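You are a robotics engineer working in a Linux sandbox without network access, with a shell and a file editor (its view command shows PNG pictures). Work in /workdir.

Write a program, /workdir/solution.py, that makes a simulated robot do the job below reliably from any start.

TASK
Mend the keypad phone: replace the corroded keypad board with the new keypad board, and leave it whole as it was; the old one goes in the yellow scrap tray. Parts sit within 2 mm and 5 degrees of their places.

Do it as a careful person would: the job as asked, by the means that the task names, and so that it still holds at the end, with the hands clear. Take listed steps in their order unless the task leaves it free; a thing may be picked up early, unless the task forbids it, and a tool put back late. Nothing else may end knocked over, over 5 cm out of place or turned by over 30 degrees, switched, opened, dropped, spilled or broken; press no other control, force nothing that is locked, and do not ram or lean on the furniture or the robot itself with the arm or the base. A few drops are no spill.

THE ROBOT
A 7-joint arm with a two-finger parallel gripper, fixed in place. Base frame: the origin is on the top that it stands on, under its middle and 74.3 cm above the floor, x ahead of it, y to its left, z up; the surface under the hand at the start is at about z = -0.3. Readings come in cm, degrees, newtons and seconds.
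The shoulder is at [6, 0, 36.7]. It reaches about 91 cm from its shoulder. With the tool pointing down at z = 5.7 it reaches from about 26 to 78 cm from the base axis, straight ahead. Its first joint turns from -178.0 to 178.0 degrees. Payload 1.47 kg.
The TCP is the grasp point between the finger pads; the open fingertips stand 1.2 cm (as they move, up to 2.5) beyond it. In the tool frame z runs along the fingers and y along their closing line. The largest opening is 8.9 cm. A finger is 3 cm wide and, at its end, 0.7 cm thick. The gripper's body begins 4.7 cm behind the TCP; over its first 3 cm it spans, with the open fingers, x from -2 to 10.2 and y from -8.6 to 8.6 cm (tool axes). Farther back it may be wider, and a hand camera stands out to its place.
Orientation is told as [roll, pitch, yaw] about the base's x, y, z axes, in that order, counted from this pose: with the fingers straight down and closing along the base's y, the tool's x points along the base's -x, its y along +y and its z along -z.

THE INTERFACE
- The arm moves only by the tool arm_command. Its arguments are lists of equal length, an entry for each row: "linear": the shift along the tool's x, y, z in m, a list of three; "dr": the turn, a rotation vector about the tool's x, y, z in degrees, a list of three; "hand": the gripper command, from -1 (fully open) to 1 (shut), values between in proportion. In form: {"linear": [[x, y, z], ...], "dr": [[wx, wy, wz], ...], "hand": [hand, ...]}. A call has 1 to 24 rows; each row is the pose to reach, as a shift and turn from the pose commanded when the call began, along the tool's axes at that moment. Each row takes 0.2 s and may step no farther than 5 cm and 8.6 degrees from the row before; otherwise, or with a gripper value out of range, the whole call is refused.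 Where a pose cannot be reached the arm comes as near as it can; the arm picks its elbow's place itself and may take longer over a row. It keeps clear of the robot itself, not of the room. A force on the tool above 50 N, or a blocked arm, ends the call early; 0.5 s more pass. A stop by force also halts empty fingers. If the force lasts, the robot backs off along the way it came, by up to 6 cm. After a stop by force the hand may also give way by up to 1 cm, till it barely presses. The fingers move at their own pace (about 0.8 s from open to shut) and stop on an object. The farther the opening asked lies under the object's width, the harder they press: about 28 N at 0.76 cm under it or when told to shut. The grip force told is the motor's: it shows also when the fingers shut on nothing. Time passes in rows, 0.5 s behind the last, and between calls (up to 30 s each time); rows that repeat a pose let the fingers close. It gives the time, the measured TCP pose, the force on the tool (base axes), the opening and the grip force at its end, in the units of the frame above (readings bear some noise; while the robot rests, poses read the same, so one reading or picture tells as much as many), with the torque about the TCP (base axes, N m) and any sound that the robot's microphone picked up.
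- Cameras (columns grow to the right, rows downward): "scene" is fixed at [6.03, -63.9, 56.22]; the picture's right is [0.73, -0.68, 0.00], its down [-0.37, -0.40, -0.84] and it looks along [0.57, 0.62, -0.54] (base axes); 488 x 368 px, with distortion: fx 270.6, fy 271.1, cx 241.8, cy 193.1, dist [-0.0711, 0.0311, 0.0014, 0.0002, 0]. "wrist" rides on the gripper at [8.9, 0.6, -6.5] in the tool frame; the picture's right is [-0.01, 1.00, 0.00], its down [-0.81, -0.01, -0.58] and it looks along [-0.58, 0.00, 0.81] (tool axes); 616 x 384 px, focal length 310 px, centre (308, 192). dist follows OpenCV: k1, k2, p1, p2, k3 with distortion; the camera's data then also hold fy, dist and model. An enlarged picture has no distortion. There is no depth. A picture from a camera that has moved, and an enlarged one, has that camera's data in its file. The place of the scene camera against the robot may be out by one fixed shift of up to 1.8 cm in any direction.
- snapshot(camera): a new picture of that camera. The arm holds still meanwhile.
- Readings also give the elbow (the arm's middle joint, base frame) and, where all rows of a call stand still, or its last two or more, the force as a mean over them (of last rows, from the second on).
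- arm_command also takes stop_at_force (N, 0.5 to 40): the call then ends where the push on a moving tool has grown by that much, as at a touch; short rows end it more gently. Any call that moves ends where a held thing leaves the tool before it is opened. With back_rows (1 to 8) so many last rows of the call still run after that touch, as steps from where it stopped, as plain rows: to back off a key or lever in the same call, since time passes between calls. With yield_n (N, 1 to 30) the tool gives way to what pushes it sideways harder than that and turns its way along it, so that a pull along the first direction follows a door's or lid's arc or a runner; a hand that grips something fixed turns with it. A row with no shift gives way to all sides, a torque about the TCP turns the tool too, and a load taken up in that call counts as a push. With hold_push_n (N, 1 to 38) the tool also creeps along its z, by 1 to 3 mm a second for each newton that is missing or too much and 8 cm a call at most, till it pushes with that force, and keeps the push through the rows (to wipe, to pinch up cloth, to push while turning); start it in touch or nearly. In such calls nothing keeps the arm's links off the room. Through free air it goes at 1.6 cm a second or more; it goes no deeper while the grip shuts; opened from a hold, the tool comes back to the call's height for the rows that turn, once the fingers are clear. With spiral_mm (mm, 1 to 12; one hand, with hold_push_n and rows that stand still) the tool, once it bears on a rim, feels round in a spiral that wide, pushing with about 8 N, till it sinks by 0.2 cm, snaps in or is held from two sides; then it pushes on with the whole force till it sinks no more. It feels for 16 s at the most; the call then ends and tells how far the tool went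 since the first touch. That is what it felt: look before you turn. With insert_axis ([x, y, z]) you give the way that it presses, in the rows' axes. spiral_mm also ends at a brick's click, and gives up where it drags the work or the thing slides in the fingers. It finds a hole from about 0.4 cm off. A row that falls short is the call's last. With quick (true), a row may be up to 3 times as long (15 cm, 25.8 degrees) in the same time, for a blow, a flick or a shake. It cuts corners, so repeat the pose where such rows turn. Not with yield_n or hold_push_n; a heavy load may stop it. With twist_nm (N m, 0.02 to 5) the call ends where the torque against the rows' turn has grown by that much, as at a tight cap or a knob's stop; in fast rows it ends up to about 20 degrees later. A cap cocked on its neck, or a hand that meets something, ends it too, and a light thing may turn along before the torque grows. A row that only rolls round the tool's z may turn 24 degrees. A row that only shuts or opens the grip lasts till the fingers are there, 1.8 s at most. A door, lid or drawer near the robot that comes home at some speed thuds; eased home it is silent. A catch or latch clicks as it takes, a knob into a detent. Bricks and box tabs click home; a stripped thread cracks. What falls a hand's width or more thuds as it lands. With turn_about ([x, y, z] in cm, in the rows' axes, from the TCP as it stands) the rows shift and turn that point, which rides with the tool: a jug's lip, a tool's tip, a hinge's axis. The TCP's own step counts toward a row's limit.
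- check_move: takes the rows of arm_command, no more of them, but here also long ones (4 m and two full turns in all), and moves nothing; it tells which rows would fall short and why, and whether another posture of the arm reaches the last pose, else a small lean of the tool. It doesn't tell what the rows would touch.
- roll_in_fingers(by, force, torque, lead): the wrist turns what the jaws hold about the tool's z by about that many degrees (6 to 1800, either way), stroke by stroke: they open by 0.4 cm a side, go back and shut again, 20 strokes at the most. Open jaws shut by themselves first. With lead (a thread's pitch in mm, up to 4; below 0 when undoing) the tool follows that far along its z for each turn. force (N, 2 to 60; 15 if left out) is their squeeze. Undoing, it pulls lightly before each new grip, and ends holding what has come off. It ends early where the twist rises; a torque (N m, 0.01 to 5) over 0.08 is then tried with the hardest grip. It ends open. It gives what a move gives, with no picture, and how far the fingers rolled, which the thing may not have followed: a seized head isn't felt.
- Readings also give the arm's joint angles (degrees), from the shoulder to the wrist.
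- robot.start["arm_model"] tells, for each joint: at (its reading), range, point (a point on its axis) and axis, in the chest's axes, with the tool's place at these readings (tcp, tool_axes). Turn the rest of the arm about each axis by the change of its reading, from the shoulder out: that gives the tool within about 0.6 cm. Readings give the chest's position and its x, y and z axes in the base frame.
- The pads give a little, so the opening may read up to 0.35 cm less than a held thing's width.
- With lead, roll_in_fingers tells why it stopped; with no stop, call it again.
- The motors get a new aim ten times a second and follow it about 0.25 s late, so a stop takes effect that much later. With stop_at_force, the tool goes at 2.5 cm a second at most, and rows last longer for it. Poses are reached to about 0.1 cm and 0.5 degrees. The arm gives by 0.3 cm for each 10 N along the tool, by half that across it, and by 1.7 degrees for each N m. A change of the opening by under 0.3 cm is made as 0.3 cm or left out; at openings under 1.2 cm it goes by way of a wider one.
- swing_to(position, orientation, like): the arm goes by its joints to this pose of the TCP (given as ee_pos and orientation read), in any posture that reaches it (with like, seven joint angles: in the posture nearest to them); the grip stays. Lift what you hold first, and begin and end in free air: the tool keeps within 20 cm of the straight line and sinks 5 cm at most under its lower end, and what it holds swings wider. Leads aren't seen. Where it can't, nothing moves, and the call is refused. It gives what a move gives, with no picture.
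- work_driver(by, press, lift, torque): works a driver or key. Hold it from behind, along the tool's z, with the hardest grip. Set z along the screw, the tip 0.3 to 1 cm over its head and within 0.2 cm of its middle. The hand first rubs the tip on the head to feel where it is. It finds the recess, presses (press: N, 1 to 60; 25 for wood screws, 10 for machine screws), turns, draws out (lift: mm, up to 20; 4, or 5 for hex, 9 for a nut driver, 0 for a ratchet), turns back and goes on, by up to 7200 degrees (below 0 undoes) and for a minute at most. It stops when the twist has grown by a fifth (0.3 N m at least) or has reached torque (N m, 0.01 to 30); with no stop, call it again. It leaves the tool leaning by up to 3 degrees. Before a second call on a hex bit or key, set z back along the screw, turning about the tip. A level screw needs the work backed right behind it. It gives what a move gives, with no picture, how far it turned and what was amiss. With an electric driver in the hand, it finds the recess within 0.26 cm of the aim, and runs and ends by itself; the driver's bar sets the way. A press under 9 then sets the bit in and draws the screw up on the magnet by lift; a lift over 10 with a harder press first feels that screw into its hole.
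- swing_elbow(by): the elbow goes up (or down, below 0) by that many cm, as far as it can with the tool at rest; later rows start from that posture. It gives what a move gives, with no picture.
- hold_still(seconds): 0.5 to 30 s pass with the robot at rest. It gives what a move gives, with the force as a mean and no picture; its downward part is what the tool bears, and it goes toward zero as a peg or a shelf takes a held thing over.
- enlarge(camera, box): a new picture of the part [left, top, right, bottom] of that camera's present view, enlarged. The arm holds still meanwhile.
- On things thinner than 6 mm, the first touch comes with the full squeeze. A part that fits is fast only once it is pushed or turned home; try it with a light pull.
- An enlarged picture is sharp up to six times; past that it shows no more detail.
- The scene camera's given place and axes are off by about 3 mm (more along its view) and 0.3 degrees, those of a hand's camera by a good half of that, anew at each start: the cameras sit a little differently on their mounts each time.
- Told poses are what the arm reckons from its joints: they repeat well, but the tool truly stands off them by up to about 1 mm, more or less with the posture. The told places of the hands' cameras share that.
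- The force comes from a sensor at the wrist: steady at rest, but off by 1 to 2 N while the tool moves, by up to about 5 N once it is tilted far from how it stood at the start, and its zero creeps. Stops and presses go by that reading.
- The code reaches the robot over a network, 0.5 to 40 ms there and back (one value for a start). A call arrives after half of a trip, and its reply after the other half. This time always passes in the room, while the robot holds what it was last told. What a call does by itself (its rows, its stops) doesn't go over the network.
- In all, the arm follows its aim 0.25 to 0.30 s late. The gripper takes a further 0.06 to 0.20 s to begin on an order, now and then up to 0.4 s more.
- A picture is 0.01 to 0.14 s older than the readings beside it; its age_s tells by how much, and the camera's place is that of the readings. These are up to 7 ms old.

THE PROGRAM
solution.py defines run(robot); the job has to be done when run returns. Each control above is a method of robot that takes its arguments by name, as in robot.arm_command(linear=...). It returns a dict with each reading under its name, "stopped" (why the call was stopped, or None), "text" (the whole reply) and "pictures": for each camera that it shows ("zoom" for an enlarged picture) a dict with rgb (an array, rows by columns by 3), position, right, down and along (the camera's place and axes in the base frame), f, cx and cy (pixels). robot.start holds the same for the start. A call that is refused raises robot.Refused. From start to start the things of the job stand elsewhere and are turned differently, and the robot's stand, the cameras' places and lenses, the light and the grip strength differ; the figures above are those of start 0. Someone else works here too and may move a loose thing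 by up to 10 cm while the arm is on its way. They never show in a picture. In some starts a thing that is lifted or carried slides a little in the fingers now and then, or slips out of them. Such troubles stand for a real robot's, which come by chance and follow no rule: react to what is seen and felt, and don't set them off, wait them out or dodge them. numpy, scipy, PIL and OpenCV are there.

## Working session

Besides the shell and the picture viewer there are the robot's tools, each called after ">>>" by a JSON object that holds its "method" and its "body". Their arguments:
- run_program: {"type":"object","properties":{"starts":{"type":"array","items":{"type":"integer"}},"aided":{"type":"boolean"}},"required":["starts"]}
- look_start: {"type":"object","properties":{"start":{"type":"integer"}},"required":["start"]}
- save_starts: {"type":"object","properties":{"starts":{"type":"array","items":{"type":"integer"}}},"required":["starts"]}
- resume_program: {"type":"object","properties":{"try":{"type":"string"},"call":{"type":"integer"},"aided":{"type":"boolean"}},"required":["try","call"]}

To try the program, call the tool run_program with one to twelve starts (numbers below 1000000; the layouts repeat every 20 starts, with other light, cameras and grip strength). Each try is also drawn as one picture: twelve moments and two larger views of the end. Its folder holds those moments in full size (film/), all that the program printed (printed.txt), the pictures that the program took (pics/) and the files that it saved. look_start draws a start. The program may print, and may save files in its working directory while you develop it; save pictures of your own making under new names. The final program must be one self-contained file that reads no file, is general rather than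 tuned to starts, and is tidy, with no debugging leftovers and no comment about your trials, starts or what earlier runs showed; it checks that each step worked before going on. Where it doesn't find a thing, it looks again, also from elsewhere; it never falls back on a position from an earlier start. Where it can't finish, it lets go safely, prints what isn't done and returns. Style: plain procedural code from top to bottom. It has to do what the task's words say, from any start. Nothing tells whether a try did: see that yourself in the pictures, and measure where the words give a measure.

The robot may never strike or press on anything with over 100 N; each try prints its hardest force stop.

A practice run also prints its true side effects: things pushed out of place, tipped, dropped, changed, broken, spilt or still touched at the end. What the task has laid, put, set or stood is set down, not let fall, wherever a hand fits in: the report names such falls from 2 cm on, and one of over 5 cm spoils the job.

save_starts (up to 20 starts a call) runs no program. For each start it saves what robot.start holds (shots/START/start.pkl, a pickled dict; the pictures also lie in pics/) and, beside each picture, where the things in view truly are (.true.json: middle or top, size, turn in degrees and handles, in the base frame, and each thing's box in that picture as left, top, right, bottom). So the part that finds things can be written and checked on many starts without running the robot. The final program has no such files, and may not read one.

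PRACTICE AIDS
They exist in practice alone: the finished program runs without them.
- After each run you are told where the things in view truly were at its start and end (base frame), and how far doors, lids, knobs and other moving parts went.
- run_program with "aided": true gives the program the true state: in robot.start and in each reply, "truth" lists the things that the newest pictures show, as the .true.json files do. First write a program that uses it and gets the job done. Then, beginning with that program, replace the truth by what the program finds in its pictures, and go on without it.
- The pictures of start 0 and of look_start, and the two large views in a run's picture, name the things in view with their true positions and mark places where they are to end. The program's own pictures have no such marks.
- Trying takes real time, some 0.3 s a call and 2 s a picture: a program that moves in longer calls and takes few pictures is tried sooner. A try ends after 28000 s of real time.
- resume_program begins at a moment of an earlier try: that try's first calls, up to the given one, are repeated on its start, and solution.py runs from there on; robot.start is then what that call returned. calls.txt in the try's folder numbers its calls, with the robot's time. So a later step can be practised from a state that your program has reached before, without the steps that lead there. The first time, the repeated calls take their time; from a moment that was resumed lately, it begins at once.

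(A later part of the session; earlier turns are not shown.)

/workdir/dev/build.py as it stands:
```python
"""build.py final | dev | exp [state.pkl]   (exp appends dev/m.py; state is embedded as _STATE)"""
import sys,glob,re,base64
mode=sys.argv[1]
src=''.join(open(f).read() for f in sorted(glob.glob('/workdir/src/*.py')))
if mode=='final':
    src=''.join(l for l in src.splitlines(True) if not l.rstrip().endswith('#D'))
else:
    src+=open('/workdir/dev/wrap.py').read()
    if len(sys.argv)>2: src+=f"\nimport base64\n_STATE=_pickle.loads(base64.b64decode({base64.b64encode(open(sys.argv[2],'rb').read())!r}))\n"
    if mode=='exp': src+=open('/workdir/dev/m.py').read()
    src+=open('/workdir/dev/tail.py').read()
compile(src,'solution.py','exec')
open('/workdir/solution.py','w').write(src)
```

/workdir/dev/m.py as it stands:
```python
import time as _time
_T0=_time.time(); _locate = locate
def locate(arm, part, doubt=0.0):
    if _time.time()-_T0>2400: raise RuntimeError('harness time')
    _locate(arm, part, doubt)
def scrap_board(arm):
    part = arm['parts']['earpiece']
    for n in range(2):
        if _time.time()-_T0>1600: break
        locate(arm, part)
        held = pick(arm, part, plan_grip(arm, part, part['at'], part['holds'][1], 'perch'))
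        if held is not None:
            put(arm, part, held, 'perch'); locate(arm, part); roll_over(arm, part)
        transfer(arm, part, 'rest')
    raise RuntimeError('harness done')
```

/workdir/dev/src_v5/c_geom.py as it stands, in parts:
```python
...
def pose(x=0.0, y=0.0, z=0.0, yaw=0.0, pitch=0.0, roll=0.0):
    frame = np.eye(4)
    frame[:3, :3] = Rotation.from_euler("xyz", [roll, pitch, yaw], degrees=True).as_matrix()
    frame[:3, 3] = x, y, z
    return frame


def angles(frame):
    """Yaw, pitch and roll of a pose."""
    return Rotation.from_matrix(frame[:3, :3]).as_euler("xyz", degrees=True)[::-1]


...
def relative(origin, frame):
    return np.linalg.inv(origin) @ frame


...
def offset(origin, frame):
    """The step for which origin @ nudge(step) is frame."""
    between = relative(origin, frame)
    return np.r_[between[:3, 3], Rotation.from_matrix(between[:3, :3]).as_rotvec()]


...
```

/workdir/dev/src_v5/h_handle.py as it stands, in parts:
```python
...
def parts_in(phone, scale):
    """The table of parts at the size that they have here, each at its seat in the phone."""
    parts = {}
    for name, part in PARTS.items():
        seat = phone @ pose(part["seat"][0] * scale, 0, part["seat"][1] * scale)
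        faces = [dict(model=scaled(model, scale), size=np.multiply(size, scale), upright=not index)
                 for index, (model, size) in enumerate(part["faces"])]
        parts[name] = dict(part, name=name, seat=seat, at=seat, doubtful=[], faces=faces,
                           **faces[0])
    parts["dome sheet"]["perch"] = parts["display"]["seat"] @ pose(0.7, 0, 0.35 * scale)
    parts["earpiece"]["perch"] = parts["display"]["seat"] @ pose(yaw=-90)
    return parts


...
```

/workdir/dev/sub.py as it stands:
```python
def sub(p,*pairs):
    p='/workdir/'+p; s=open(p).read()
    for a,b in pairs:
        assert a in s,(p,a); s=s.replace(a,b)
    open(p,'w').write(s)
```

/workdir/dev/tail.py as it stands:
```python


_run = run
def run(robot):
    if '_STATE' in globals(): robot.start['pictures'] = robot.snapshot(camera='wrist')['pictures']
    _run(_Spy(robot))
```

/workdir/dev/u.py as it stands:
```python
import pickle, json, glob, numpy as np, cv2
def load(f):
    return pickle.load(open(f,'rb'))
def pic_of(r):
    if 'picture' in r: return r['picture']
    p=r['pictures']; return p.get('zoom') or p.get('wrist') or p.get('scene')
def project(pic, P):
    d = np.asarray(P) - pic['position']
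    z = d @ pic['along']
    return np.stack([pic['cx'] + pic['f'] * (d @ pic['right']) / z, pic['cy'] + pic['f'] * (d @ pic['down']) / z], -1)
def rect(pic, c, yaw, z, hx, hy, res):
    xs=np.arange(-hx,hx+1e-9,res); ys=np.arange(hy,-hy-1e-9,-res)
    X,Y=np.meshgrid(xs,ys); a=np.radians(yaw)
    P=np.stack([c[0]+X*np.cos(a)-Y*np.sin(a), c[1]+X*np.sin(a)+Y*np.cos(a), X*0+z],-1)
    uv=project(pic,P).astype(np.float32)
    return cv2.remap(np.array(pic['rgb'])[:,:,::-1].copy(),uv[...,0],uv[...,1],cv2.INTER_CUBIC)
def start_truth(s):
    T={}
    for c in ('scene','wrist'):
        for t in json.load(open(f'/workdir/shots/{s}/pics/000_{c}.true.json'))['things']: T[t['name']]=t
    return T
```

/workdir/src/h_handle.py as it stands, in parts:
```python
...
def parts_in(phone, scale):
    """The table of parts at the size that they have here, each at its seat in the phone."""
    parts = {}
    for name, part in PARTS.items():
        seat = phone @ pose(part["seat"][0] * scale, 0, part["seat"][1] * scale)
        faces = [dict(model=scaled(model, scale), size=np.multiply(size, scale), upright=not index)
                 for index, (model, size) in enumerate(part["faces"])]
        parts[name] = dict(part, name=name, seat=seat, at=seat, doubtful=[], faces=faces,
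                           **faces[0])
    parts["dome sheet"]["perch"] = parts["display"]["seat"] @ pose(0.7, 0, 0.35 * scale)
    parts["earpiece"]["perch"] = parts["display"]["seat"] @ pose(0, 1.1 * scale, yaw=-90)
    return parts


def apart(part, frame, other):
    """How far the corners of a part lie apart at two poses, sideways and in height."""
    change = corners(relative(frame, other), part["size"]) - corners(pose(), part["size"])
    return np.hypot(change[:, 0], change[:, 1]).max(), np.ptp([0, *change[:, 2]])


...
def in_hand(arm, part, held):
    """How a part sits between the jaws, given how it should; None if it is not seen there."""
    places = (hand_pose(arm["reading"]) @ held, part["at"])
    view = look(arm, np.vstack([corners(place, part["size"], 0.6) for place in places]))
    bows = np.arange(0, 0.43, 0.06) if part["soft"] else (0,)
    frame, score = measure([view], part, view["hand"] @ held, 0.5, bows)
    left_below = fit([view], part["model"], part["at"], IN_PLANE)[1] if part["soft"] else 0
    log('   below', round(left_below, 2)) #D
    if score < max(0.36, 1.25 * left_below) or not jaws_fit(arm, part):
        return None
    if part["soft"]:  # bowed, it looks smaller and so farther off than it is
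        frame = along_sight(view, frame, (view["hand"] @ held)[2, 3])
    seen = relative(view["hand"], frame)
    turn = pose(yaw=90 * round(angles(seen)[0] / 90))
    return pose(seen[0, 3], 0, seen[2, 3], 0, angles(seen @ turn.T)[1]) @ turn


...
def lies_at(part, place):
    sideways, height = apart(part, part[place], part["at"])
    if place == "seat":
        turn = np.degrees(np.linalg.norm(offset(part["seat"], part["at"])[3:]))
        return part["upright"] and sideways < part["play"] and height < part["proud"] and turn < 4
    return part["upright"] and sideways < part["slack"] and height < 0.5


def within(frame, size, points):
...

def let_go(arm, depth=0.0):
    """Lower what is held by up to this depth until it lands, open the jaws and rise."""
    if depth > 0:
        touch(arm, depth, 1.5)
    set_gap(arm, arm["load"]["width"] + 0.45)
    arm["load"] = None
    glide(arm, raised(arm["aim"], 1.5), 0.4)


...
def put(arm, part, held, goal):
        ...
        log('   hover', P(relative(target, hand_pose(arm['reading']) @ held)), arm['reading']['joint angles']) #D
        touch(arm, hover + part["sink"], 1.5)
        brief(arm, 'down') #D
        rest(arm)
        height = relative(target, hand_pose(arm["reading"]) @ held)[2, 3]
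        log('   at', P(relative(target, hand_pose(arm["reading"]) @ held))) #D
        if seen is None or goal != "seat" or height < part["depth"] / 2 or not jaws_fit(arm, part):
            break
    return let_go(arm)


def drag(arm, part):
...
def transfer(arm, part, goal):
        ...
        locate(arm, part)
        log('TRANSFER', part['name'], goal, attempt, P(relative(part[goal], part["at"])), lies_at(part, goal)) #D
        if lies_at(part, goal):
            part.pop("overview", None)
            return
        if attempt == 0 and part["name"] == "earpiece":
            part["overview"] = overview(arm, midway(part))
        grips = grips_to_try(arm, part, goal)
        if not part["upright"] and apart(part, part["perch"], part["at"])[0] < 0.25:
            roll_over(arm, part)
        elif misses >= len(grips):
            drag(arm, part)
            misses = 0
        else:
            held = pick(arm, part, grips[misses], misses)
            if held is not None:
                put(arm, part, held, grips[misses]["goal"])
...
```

```bash
cd /workdir && for s in 305 304 312; do echo == $s; grep CAL runs/056_start$s/log.txt | cut -c60-100; bash dev/L 056_start$s | awk '/ROLL/{f=12} f>0{print; f--}' | grep -E 'ROLL|grip|hover|down| at |TRUE|FAILED' | cut -c1-130; bash dev/L 056_start$s | grep -E 'TRUE oblong earp.*, [45]\.[0-9]\] \[\.' | cut -c1-100 | head -3; done
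```

```text
== 305
 -0.028] 0.9271835829986138 [ 0.076 -0.04
[497|92] ROLL
[509|92] grip .028 .020 [50.18, 21.22, 4.71] [-.5, 63.7, 134.0] F [2.0, -.9, -1.2] gap 1.27 grip 16.8 []
[512|93] up [50.15, 21.21, 5.8] [-.5, 63.7, 134.0] F [2.0, -.9, -1.4] gap 1.27 grip 17.1 []
[512|93] TRUE oblong earpiece [51.3, 20.1, 3.3] [.6, 1.3, .3] 135.0 0 [3.2, 3.5]
[516|94] hover [.383 -.035 .094 .018 .205 .073] [22.8, 38.5, -4.5, 112.1, 23.8, 37.9, 43.3]
[517|94] down [53.0, 18.62, 4.54] [.0, -12.9, 135.9] F [-.4, -.4, .6] gap 1.27 grip 16.8 ['stopped in row 8: the force on the tool
[518|94] at [-.191 .014 -.043 .018 .205 .073]
[599|108] ROLL
[615|108] grip .019 -.059 [50.35, 21.18, 4.63] [.2, 64.3, 135.3] F [2.0, -.8, -1.6] gap 1.27 grip 16.1 []
[618|109] up [50.35, 21.22, 5.77] [.2, 64.3, 135.3] F [1.9, -1.0, -1.4] gap 1.27 grip 16.2 []
[618|109] TRUE oblong earpiece [51.5, 20.1, 3.5] [.6, 1.3, .3] -109.0 90 [3.2, 3.8]
[622|110] hover [.317 -.079 .033 .082 .207 -.071] [16.7, 39.1, 1.9, 112.1, 19.2, 36.9, 46.2]
[623|110] down [52.72, 18.99, 4.39] [-.1, -14.1, 135.7] F [-.3, -.4, .7] gap 1.27 grip 16.3 ['stopped in row 5: the force on the t
[624|110] at [.069 -.068 .018 .057 .307 -.168]
[636|113] TRUE oblong earpiece [46.1, 25.4, 5.1] [.6, 1.3, .3] -44.0 174 [4.9, 5.3]
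== 304
534079055557526 [-0.029  0.016 -0.025 -0.
[701|133] ROLL
[724|133] grip .025 .009 [43.75, 24.13, 4.54] [-.3, 63.9, -90.3] F [-.6, -.2, .5] gap 1.31 grip 17.7 []
[727|134] up [43.74, 24.14, 5.59] [-.3, 63.9, -90.3] F [-.7, -.5, .4] gap 1.31 grip 18.0 []
[727|134] TRUE oblong earpiece [43.7, 25.7, 3.2] [.6, 1.3, .3] -91.0 0 [3.1, 3.4]
[731|135] hover [.276 . .103 .025 .33 -.297] [51.8, 35.5, -12.4, 120.1, -2.8, 33.1, -45.5]
[732|135] down [43.79, 27.7, 4.48] [.0, -11.8, -90.9] F [-.7, .1, .9] gap 1.31 grip 18.0 ['stopped in row 6: the force on the tool
[733|135] at [-.008 .015 .002 -.065 .33 -.254]
[749|139] ROLL
[766|139] grip .015 -.001 [43.69, 24.35, 4.53] [.2, 63.9, -90.1] F [-.7, -.5, .7] gap 1.31 grip 18.2 []
[769|140] up [43.68, 24.39, 5.62] [.2, 63.9, -90.1] F [-.9, -.4, .2] gap 1.31 grip 17.7 []
[769|140] TRUE oblong earpiece [43.7, 26.0, 3.4] [.6, 1.3, .3] -157.0 90 [3.1, 3.7]
[773|141] hover [.347 .009 .107 .082 .05 -.083] [16.7, 33.0, 16.0, 128.1, -22.4, 21.1, -38.1]
[774|141] down [43.77, 26.81, 4.68] [-.2, .8, -90.7] F [-.2, .3, .9] gap 1.31 grip 18.3 ['stopped in row 2: the force on the tool 
[775|141] at [.347 .005 .107 .18 .051 -.105]
[945|182] ROLL
[953|182] grip .015 .009 [43.69, 24.29, 4.54] [.1, 64.3, -90.6] F [-.5, -.9, .4] gap 1.31 grip 17.8 []
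[956|183] up [43.68, 24.28, 5.6] [.1, 64.3, -90.6] F [-.4, -.9, .3] gap 1.31 grip 18.0 []
[956|183] TRUE oblong earpiece [43.7, 25.7, 3.0] [.6, 1.3, .3] -91.0 54 [2.7, 3.3]
[963|184] hover [.374 .011 .116 .034 .153 .134] [38.4, 35.0, .3, 120.0, -16.8, 33.5, -36.2]
[964|184] down [43.79, 27.61, 4.11] [.0, -11.7, -90.5] F [-.4, -.2, .9] gap 1.31 grip 17.4 ['stopped in row 6: the force on the to
[965|184] at [-.026 .021 .003 .034 .053 .134]
== 312
  0.   ] 0.9422371175118052 [0.078 0.09  
[736|191] ROLL
[750|191] grip -.001 .005 [55.07, 14.22, 4.74] [-.3, 64.0, 134.9] F [-.8, 1.4, 1.0] gap 1.32 grip 18.1 []
[753|192] up [55.05, 14.18, 5.79] [-.3, 64.0, 134.9] F [-.9, 1.2, .7] gap 1.32 grip 17.8 []
[753|192] TRUE oblong earpiece [56.2, 13.2, 3.4] [.6, 1.3, .3] 136.0 0 [3.3, 3.6]
[757|193] hover [.328 -.009 .072 .251 -.242 -.196] [28.4, 45.8, -22.3, 102.0, 38.2, 49.7, 28.2]
[758|193] down [57.77, 11.43, 4.59] [-.2, -14.5, 134.1] F [.0, .2, .1] gap 1.32 grip 18.6 ['stopped in row 8: the force on the too
[759|193] at [-.168 .024 -.062 .163 -.142 -.147]
[987|236] ROLL
[994|236] grip -.001 -.025 [55.14, 14.2, 4.71] [-.1, 64.3, 134.8] F [-.8, 1.3, .9] gap 1.32 grip 18.6 []
[997|237] up [55.17, 14.2, 5.85] [.0, 64.3, 134.8] F [-1.0, 1.3, .4] gap 1.32 grip 18.1 []
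[997|237] TRUE oblong earpiece [56.3, 13.2, 3.5] [.6, 1.3, .3] -45.0 180 [3.4, 3.7]
[1001|238] hover [.295 .036 .086 -.103 .003 -.009] [21.7, 42.9, -12.7, 105.1, 27.8, 42.8, 35.4]
[1002|238] down [57.57, 11.63, 4.61] [.1, -11.7, 134.1] F [.0, .3, .1] gap 1.32 grip 18.6 ['stopped in row 6: the force on the too
[1003|238] at [-.012 .05 .039 -.103 .003 -.009]
[1015|241] ROLL
[1028|241] grip -.010 .015 [55.23, 14.01, 4.75] [.7, 64.1, 134.3] F [-1.1, 1.2, .8] gap 1.32 grip 16.3 []
[1031|242] up [55.19, 14.06, 5.88] [.7, 64.1, 134.3] F [-1.0, 1.5, .6] gap 1.32 grip 16.2 []
[1031|242] TRUE oblong earpiece [56.3, 13.0, 3.6] [.6, 1.3, .3] 43.0 90 [3.3, 4.0]
[1036|243] hover [.338 .007 .031 -.079 .028 .089] [15.2, 42.1, -5.6, 105.6, 21.0, 41.0, 39.7]
[1037|243] down [57.48, 11.83, 4.51] [.1, -11.9, 134.2] F [.1, 1.0, .3] gap 1.32 grip 16.0 ['stopped in row 6: the force on the to
[1038|243] at [.025 -.014 -.04 -.079 .028 .089]
[1050|246] TRUE oblong earpiece [51.1, 18.4, 5.3] [.6, 1.3, .3] 134.0 9 [5.1, 5.5]
```

```bash
cd /workdir && bash dev/L 056_start304 | sed -n '/^\[775/,/^\[945/p' | grep -vE 'clearances|candidate|triangulated|below|measure|miss' | cut -c1-150 | head -30; python - <<'E'
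import sys,glob; sys.path.insert(0,'/workdir/dev')
from u import load
for s in ('304','312'):
    last=None
    for f in sorted(glob.glob(f'/workdir/runs/056_start{s}/*.pkl'))[:260]:
        r=load(f); t=r['truth'].get('corroded keypad board')
        if t and t['centre']!=last: print(s,f.split('/')[-1],r['call'],t['centre'],t['tilt']); last=t['centre']
E
```

```text
[775|141] at [.347 .005 .107 .18 .051 -.105]
[786|144] LOCATE earpiece [-.287 .009 -.365 .232 -. -.] .44 False .7
[786|144] TRUE oblong earpiece [43.8, 25.6, 2.2] [.6, 1.3, .3] 89.0 180 [2.0, 2.3]
[790|145] newly dark .18 [43.038 25.676 .869 -90.638 . .]
[814|155] SOUGHT earpiece [43.706 25.527 1.672 -90.234 6.082 -.37] .53 False .7
[814|155] TRUE oblong earpiece [43.8, 25.6, 2.2] [.6, 1.3, .3] 89.0 180 [2.0, 2.3]
[814|155] TRANSFER earpiece rest 1 [3.058 8.308 2.104 -89.596 6.082 -.37] False
[832|155] grip .015 .001 [43.72, 24.72, 4.84] [.0, -11.3, -90.3] F [-.7, .1, .7] gap 1.31 grip 17.0 []
[835|156] up [43.75, 24.73, 5.85] [.0, -11.3, -90.3] F [-.5, -.2, .5] gap 1.31 grip 17.4 []
[835|156] TRUE oblong earpiece [43.8, 25.7, 3.2] [.6, 1.3, .3] 90.0 180 [3.0, 3.4]
[839|157] hover [. .067 .313 .216 -.128 -.097] [25.8, 32.6, 11.8, 121.1, -27.6, 38.3, -29.9]
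[840|157] down [43.81, 26.02, 5.43] [-.1, -13.1, -90.4] F [-.5, -.2, .6] gap 1.31 grip 17.4 []
[841|157] at [.047 .058 -.417 .216 -.228 -.097]
[852|160] LOCATE earpiece [.459 -.342 -.052 -2.867 -. .] .35 False .7
[852|160] TRUE oblong earpiece [43.8, 27.8, 1.2] [.6, 1.3, .3] 91.0 90 [.9, 1.6]
[865|164] newly dark .39 [43.66 27.669 .869 -90.638 . .]
[889|174] SOUGHT earpiece [43.765 27.765 .914 -88.846 -. -.] .57 False .7
[889|174] TRUE oblong earpiece [43.8, 27.8, 1.2] [.6, 1.3, .3] 91.0 90 [.9, 1.6]
[889|174] TRANSFER earpiece rest 2 [3.092 10.546 1.345 -88.208 -. -.] False
[895|174] BLOCKED [43.77, 27.05, 4.42] [-.1, -11.3, -89.0] F [-.5, -.5, .7] gap 1.89 grip .2 ['stopped in row 9: the force on the tool changed by']
[905|177] LOCATE earpiece [.032 -. -.022 .52 . .] .58 False .7
[905|177] TRUE oblong earpiece [43.8, 27.8, 1.2] [.6, 1.3, .3] 91.0 90 [.9, 1.6]
[905|177] TRANSFER earpiece rest 3 [3.093 10.514 1.334 -87.688 -. .] False
[921|177] grip .015 .007 [43.73, 28.84, 4.06] [.0, -10.9, 91.8] F [-.4, -.7, .4] gap 1.31 grip 15.1 []
[924|178] up [43.71, 28.86, 5.16] [-.1, -10.9, 91.8] F [-.5, -.5, .4] gap 1.31 grip 14.7 []
[924|178] TRUE oblong earpiece [43.7, 27.8, 2.4] [.6, 1.3, .3] -154.0 90 [2.0, 2.7]
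[931|179] hover [.009 .023 .328 -.062 -.04 .] [43.7, 29.6, -7.1, 130.8, 29.8, 17.8, 100.0]
[932|179] down [43.76, 26.85, 4.88] [.0, -6.7, 89.3] F [-.4, -.3, .6] gap 1.31 grip 15.0 []
[933|179] at [-.021 .003 -.452 -.062 -.04 .]
304 029_shell_pick.pkl 110 [45.6, 24.7, 2.1] 0
304 045_keymat_pick.pkl 201 [45.6, 24.7, 2.2] 2
304 046_keymat_pick.pkl 204 [45.7, 24.8, 2.5] 4
304 047_keymat_insp.pkl 210 [45.7, 24.8, 2.1] 0
304 050_keymat_pick.pkl 233 [45.7, 24.7, 2.1] 0
304 054_display_insp.pkl 248 [45.6, 24.7, 2.1] 0
304 064_keymat_insp.pkl 288 [45.6, 24.8, 2.1] 0
304 067_keymat_pick.pkl 318 [45.6, 24.7, 2.1] 0
304 071_keymat_insp.pkl 333 [45.6, 24.8, 2.1] 0
304 078_keymat_insp.pkl 376 [45.6, 24.7, 2.1] 0
304 175_earpiece_insp.pkl 899 [45.6, 25.9, 4.0] 4
304 176_earpiece_insp.pkl 902 [45.6, 21.0, 4.1] 4
304 177_earpiece_insp.pkl 905 [45.8, 19.9, 4.0] 4
304 178_earpiece_pick.pkl 924 [41.9, 31.2, -0.2] 0
312 025_shell_pick.pkl 88 [54.1, 12.6, 2.4] 0
312 200_earpiece_insp.pkl 801 [54.2, 12.6, 2.4] 0
312 239_earpiece_insp.pkl 1009 [54.1, 12.6, 2.4] 0
312 244_earpiece_insp.pkl 1044 [53.3, 13.5, 5.0] 9
312 245_earpiece_insp.pkl 1047 [49.8, 17.0, 5.0] 9
312 246_earpiece_insp.pkl 1050 [49.1, 17.8, 5.0] 9
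312 247_earpiece_seek.pkl 1054 [71.7, 8.9, 0.1] 178
```

```bash
cd /workdir && cat > /tmp/e.py <<'E'
import sys; sys.path.insert(0,'/workdir/dev')
from sub import sub
sub('src/h_handle.py',
('''parts["display"]["seat"] @ pose(0, 1.1 * scale, yaw=-90)''','''parts["display"]["seat"] @ pose(yaw=-90)'''),
('''apart(part, part["perch"], part["at"])[0] < 0.25:''','''lies_at(part, "perch"):'''),
('''    sideways, height = apart(part, part[place], part["at"])
    if place == "seat":
        turn = np.degrees(np.linalg.norm(offset(part["seat"], part["at"])[3:]))
        return part["upright"] and sideways < part["play"] and height < part["proud"] and turn < 4
''','''    sideways, height = apart(part, part[place], part["at"])
    if place == "perch":
        return sideways < 0.45 and abs(angles(relative(part["perch"], part["at"]))[0]) < 10
    if place == "seat":
        turn = np.degrees(np.linalg.norm(offset(part["seat"], part["at"])[3:]))
        return part["upright"] and sideways < part["play"] and height < part["proud"] and turn < 4
'''),
('''def let_go(arm, depth=0.0):''','''def let_go(arm, depth=0.0, room=0.45):'''),
('''arm["load"]["width"] + 0.45)''','''arm["load"]["width"] + room)'''),
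('''            break
    return let_go(arm)
''','''            break
    # Rolling the earpiece takes the fingers between two brackets, where they have to stay narrow.
    return let_go(arm, room=0.18 if goal == "on edge" else 0.45)
'''),
('''    if part["soft"]:  # bowed, it looks smaller and so farther off than it is
''','''    if part["soft"] or not part["upright"]:  # bowed or tumbled, it looks farther off than it is
'''))
E
python /tmp/e.py; python dev/build.py exp
```

```text
(no output)
```

>>> {"method": "run_program", "body": {"starts": [304,305,311,312,301], "aided": true}}

```text
start 304: the program ran to its end; ended at 1613 s after 1228 calls; force stops 0; side effects: none; picture: runs/057_start304/film.png
truly, at the start (base frame, cm): new keypad board middle [68.7, 28.7, 0.9], turned -1.0 degrees; rubber keymat middle [48.3, 24.7, 2.4], turned -1.0 degrees; red front shell middle [45.6, 24.7, 2.1], turned -1.0 degrees; yellow scrap tray top [60.2, 16.4, 0.0], turned 10.0 degrees; yellow scrap tray middle [60.2, 16.4, 0.6], turned 10.0 degrees
truly, at the end (base frame, cm): new keypad board middle [68.7, 28.7, 0.9], turned -1.0 degrees; oblong earpiece middle [43.7, 25.0, 2.2], turned 90.0 degrees; small display middle [40.5, 10.8, -0.2], turned -1.0 degrees; white dome sheet middle [30.3, 25.3, 0.8], turned -1.0 degrees; rubber keymat middle [23.1, 25.4, 1.0], turned -1.0 degrees; red front shell middle [26.7, 33.7, 1.2], turned -1.0 degrees; corroded keypad board middle [45.6, 24.7, 2.1], turned -1.0 degrees; yellow scrap tray middle [60.2, 16.4, 0.6], turned 10.0 degrees; spare parts mat middle [26.7, 26.1, 0.2], turned -1.0 degrees; keypad phone leaflet middle [48.0, 52.2, 12.0], turned -1.0 degrees; circuit board mat middle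 [68.8, 32.4, 0.2], turned -1.0 degrees; camera bezel middle [12.2, 25.9, 1.0], turned -1.0 degrees; copper heat plate middle [12.6, 32.4, 0.9], turned -1.0 degrees; vibration motor middle [9.6, 14.9, 1.0], turned -1.0 degrees; loudspeaker box middle [7.1, 26.0, 1.1], turned -1.0 degrees; narrow cover plate middle [8.0, 32.5, 0.9], turned -1.0 degrees
Stopped: the earpiece was not found. Not done: scrap the old board, rebuild it on the new board, close the shell.

start 305: the program ran to its end; ended at 1410 s after 1111 calls; force stops 0; side effects: none; picture: runs/057_start305/film.png
truly, at the start (base frame, cm): new keypad board middle [36.7, 3.0, 1.2], turned -132.0 degrees; rubber keymat middle [47.5, 17.8, 2.4], turned -134.0 degrees; red front shell middle [49.3, 19.6, 2.1], turned -134.0 degrees; yellow scrap tray top [29.6, 29.8, 0.1], turned -161.0 degrees; yellow scrap tray middle [29.6, 29.8, 0.8], turned -161.0 degrees; circuit board mat middle [39.5, 0.5, 0.4], turned -132.0 degrees
truly, at the end (base frame, cm): new keypad board middle [36.7, 3.0, 1.2], turned -132.0 degrees; oblong earpiece middle [47.4, 28.5, -0.1], turned -134.0 degrees; small display middle [42.7, 33.1, -0.1], turned -134.0 degrees; white dome sheet middle [60.6, 30.2, 1.0], turned -134.0 degrees; rubber keymat middle [65.4, 35.2, 1.2], turned -134.0 degrees; red front shell middle [68.8, 27.1, 1.4], turned -134.0 degrees; corroded keypad board middle [49.3, 19.6, 2.2], turned -135.0 degrees; yellow scrap tray top [29.6, 29.8, 0.1], turned -161.0 degrees; yellow scrap tray middle [29.6, 29.8, 0.8], turned -161.0 degrees; spare parts mat middle [63.3, 32.5, 0.4], turned -134.0 degrees; circuit board mat middle [39.5, 0.5, 0.4], turned -132.0 degrees; keypad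 phone leaflet middle [70.3, 2.1, 13.8], turned -135.0 degrees; camera bezel middle [72.6, 42.7, 1.0], turned -134.0 degrees
Stopped: harness done. Not done: scrap the old board, rebuild it on the new board, close the shell.

start 311: the program ran to its end; ended at 1650 s after 1319 calls; force stops 0; side effects: none; picture: runs/057_start311/film.png
truly, at the start (base frame, cm): new keypad board middle [36.2, -2.9, 1.3], turned -141.0 degrees; rubber keymat middle [46.6, 13.1, 2.9], turned -134.0 degrees; red front shell middle [48.6, 15.1, 2.6], turned -134.0 degrees; yellow scrap tray top [32.9, 20.3, 0.3], turned -136.0 degrees; yellow scrap tray middle [32.9, 20.3, 1.1], turned -136.0 degrees; spare parts mat middle [62.5, 28.1, 0.5], turned -134.0 degrees; circuit board mat middle [38.3, -5.5, 0.5], turned -141.0 degrees; camera bezel middle [72.0, 38.6, 1.2], turned -134.0 degrees
truly, at the end (base frame, cm): new keypad board middle [36.2, -2.9, 1.3], turned -141.0 degrees; oblong earpiece middle [57.4, 25.6, 1.4], turned -176.0 degrees; small display middle [42.0, 28.4, 0.1], turned -134.0 degrees; white dome sheet middle [59.4, 25.4, 1.1], turned -134.0 degrees; rubber keymat middle [64.8, 31.1, 1.4], turned -134.0 degrees; red front shell middle [67.9, 22.7, 1.6], turned -134.0 degrees; corroded keypad board middle [48.5, 15.2, 2.7], turned -134.0 degrees; yellow scrap tray top [32.9, 20.3, 0.3], turned -136.0 degrees; spare parts mat middle [62.5, 28.1, 0.5], turned -134.0 degrees; yellow scrap tray middle [32.9, 20.3, 1.1], turned -136.0 degrees; camera bezel middle [72.0, 38.6, 1.2], turned -134.0 degrees; copper heat plate middle [76.4, 33.9, 1.2], turned -134.0 degrees; keypad phone leaflet middle [74.0, 1.8, 14.0], turned -136.0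 degrees; loudspeaker box middle [75.8, 42.5, 1.3], turned -134.0 degrees; small parts mat middle [76.0, 42.1, 0.5], turned -134.0 degrees; narrow cover plate middle [79.7, 37.4, 1.2], turned -134.0 degrees
Stopped: the earpiece was not found. Not done: scrap the old board, rebuild it on the new board, close the shell.

start 312: the program ran to its end; ended at 1729 s after 1404 calls; force stops 0; side effects: none; picture: runs/057_start312/film.png
truly, at the start (base frame, cm): new keypad board middle [42.3, -1.8, 1.4], turned -137.0 degrees; rubber keymat middle [52.3, 10.8, 2.6], turned -136.0 degrees; red front shell middle [54.1, 12.6, 2.3], turned -136.0 degrees; yellow scrap tray top [28.5, 9.0, 0.2], turned -140.0 degrees; circuit board mat middle [44.7, -4.4, 0.5], turned -137.0 degrees; keypad phone leaflet middle [69.9, -7.9, 12.2], turned -137.0 degrees; yellow scrap tray middle [28.5, 9.0, 0.9], turned -140.0 degrees
truly, at the end (base frame, cm): new keypad board middle [42.3, -1.8, 1.4], turned -137.0 degrees; oblong earpiece middle [52.5, 21.4, 0.0], turned -135.0 degrees; small display middle [48.0, 26.2, 0.0], turned -136.0 degrees; white dome sheet middle [65.5, 22.7, 1.2], turned -136.0 degrees; rubber keymat middle [71.1, 28.2, 1.3], turned -136.0 degrees; red front shell middle [73.6, 19.8, 1.5], turned -137.0 degrees; corroded keypad board middle [54.1, 12.6, 2.4], turned -136.0 degrees; yellow scrap tray top [28.5, 9.0, 0.2], turned -140.0 degrees; yellow scrap tray middle [28.5, 9.0, 0.9], turned -140.0 degrees; circuit board mat middle [44.7, -4.4, 0.5], turned -137.0 degrees; spare parts mat middle [68.4, 25.2, 0.5], turned -136.0 degrees; keypad phone leaflet middle [69.9, -7.9, 12.2], turned -137.0 degrees
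Stopped: harness done. Not done: scrap the old board, rebuild it on the new board, close the shell.

start 301: the program ran to its end; ended at 1014 s after 787 calls; force stops 0; side effects: none; picture: runs/057_start301/film.png
truly, at the start (base frame, cm): new keypad board middle [42.1, 1.3, 1.2], turned -133.0 degrees; rubber keymat middle [50.7, 17.9, 2.7], turned -128.0 degrees; red front shell middle [52.4, 20.2, 2.4], turned -128.0 degrees; yellow scrap tray top [35.1, 20.5, 0.1], turned -151.0 degrees; circuit board mat middle [44.7, -1.2, 0.4], turned -133.0 degrees; keypad phone leaflet middle [72.6, 2.3, 12.5], turned -129.0 degrees; yellow scrap tray middle [35.1, 20.5, 0.9], turned -151.0 degrees
truly, at the end (base frame, cm): new keypad board middle [42.1, 1.3, 1.2], turned -133.0 degrees; oblong earpiece middle [49.5, 28.6, -0.1], turned -128.0 degrees; small display middle [44.5, 32.7, -0.1], turned -128.0 degrees; white dome sheet middle [62.2, 31.3, 1.0], turned -128.0 degrees; rubber keymat middle [67.1, 37.6, 1.2], turned -128.0 degrees; red front shell middle [70.7, 29.7, 1.5], turned -128.0 degrees; corroded keypad board middle [52.4, 20.2, 2.5], turned -128.0 degrees; yellow scrap tray top [35.1, 20.5, 0.1], turned -151.0 degrees; yellow scrap tray middle [35.1, 20.5, 0.9], turned -151.0 degrees; spare parts mat middle [65.0, 34.5, 0.4], turned -128.0 degrees; circuit board mat middle [44.7, -1.2, 0.4], turned -133.0 degrees; keypad phone leaflet middle [72.6, 2.3, 12.5], turned -129.0 degrees
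Stopped: harness done. Not done: scrap the old board, rebuild it on the new board, close the shell.
```

```bash
cd /workdir && python dev/build.py final && dev/S 057 | cut -c1-260; for s in 304 311; do echo == $s; bash dev/L 057_start$s 'SOUGHT|TRANSFER earp|DRAG|BLOCKED|TRUE oblong earp|ROLL|REACH|FAILED earp|STOPPED|Stopped|LOCATE earp|newly' | cut -c1-130 | tail -12; done;  bash dev/L 057_start304 | grep -B8 -A14 'newly' | tail -24 | cut -c1-150
```

```text
057_start301 fron>1 keym>1 dome>2 disp>1 earp>1 ROLL ROLL ROLL ROLL earp>4 ROLL ROLL ROLL ROLL earp>4 | Stopped: harness done. Not done: scrap the o
057_start304 REACH fron>1 keym>1 dome>2 disp>1 earp>1 ROLL ROLL | Stopped: the earpiece was not found. Not don
057_start305 fron>1 keym>1 UP UP dome>4 SLIP SOUGHT BLK disp>3 earp>1 ROLL ROLL ROLL ROLL earp>4 ROLL ROLL ROLL ROLL earp>5 | Stopped: harness done. Not done: scrap the o
057_start311 fron>1 keym>1 dome>2 disp>1 earp>1 ROLL ROLL ROLL earp>3 ROLL | Stopped: the earpiece was not found. Not don
057_start312 fron>1 UP keym>3 dome>2 disp>1 earp>1 ROLL ROLL ROLL ROLL earp>5 ROLL SOUGHT ROLL ROLL ROLL earp>6 | Stopped: harness done. Not done: scrap the o
== 304
[457|85] LOCATE earpiece [-.009 -.012 .038 -.05 -. .] .59 True .3
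[457|85] TRUE oblong earpiece [43.8, 24.7, 2.2] [.6, 1.3, .3] -91.0 0 [2.0, 2.3]
[457|85] ROLL
[487|86] TRUE oblong earpiece [43.7, 24.7, 3.2] [.6, 1.3, .3] -91.0 0 [3.1, 3.4]
[509|90] LOCATE earpiece [-.283 -.106 -.023 .363 . .] .62 False .7
[509|90] TRUE oblong earpiece [43.7, 25.0, 2.3] [.6, 1.3, .3] -159.0 90 [2.0, 2.6]
[509|90] TRANSFER earpiece rest 0 [2.986 7.783 2.392 -89.637 . .] False
[513|91] ROLL
[537|92] TRUE oblong earpiece [43.6, 25.1, 3.4] [.6, 1.3, .3] -178.0 90 [3.1, 3.8]
[555|96] LOCATE earpiece [-.274 -.084 -.013 -.83 . -.] .49 False .3
[555|96] TRUE oblong earpiece [43.7, 25.0, 2.2] [.6, 1.3, .3] 90.0 180 [2.0, 2.3]
[559|97] newly dark .07 [30.999 30.706 .858 -90.631 . .]
== 311
[577|108] LOCATE earpiece [.08 -.008 -. .113 . .] .75 True .4
[577|108] TRUE oblong earpiece [46.6, 23.9, .1] [.7, 1.5, .4] -134.0 0 [-.1, .3]
[577|108] TRANSFER earpiece rest 3 [.08 -.008 -. .113 . .] True
[586|111] LOCATE earpiece [.028 .003 -.048 .14 . -.] .75 True .4
[586|111] TRUE oblong earpiece [46.6, 23.9, .1] [.7, 1.5, .4] -134.0 0 [-.1, .3]
[608|112] TRUE oblong earpiece [46.6, 23.9, 1.1] [.7, 1.5, .4] -134.0 0 [1.0, 1.3]
[628|116] LOCATE earpiece [.042 .016 -.09 -.315 -. -.] .83 True .4
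[628|116] TRUE oblong earpiece [50.0, 16.6, 2.7] [.7, 1.5, .4] 136.0 0 [2.6, 2.9]
[628|116] ROLL
[639|117] TRUE oblong earpiece [50.0, 16.6, 3.8] [.7, 1.5, .4] 136.0 0 [3.6, 3.9]
[657|121] LOCATE earpiece [-.855 .36 .139 -4.061 . .] .37 True .4
[657|121] TRUE oblong earpiece [44.7, 21.8, 5.6] [.7, 1.5, .4] 138.0 78 [5.2, 5.9]
[541|93] hover [.295 .026 .118 .326 .221 .092] [30.7, 34.5, 6.9, 120.7, -23.8, 35.0, -32.2]
[542|93] down [43.8, 26.56, 4.5] [-.3, -12.1, -90.4] F [-.5, -.1, .8] gap 1.31 grip 18.0 ['stopped in row 5: the force on the tool changed by']
[543|93] at [.135 -.034 .057 .326 .221 .092]
[555|96] measure earpiece 3 [-.813 .257 -.074 -4.892] .31 free [-.767 .27 -.244 -5.38 -3.972 2.002] .35 bow .0
[555|96] measure earpiece 3 [-.274 -.084 -.013 -.83] .57 free [-.293 -.081 -.005 .712 5.13 -.18] .6 bow .0
[555|96] measure earpiece 3 [-.766 -.098 -.156 .702] .49 free [-.75 -.076 -.387 1.271 3.617 .533] .6 bow .0
[555|96] LOCATE earpiece [-.274 -.084 -.013 -.83 . -.] .49 False .3
[555|96] TRUE oblong earpiece [43.7, 25.0, 2.2] [.6, 1.3, .3] 90.0 180 [2.0, 2.3]
[559|97] newly dark .07 [30.999 30.706 .858 -90.631 . .]
[574|104] triangulated False .7 [30.173 30.967 .027 -92.247 -11.417 1.567] .52
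[574|104] triangulated False .7 [31.583 30.434 1.945 -91.684 7.42 .951] .44
[574|104] triangulated False .7 [28.878 31.992 -1.352 -92.278 5.151 3.684] .4
[583|107] measure earpiece 3 [.297 .15 .11 1.33] .13 free [-.257 -.092 .346 5.278 -8.795 -.303] .13 bow .0
[583|107] measure earpiece 3 [.307 .787 -.087 1.395] .15 free [.308 .784 -.088 1.282 .001 -.255] .15 bow .0
[583|107] measure earpiece 3 [.165 .567 -.089 1.185] .15 free [.163 .655 -.087 1.244 -.113 -.17] .15 bow .0
[592|110] measure earpiece 3 [-.511 -.897 -.419 .968] .19 free [-.512 -.728 -.418 .725 -.649 -.172] .19 bow .0
[592|110] measure earpiece 3 [-.533 -.709 -.42 .798] .24 free [-.532 -.73 -.422 .66 .082 -.236] .24 bow .0
[592|110] measure earpiece 3 [-.677 -.862 -.421 .711] .27 free [-.679 -.623 -.424 1.011 -.003 .14] .27 bow .0
[604|115] candidate False .7 .83 [40.761 24.645 1.058 -177.631 . .]
[604|115] candidate True .3 .71 [46.723 23.73 1.058 -35.469 . .]
[604|115] candidate False .7 .66 [40.611 26.157 1.058 -168.631 . .]
[604|115] candidate False .3 .66 [43.212 24.958 1.058 -102.244 . .]
[604|115] candidate False .7 .65 [45.863 24.962 1.058 -39.631 . .]
```

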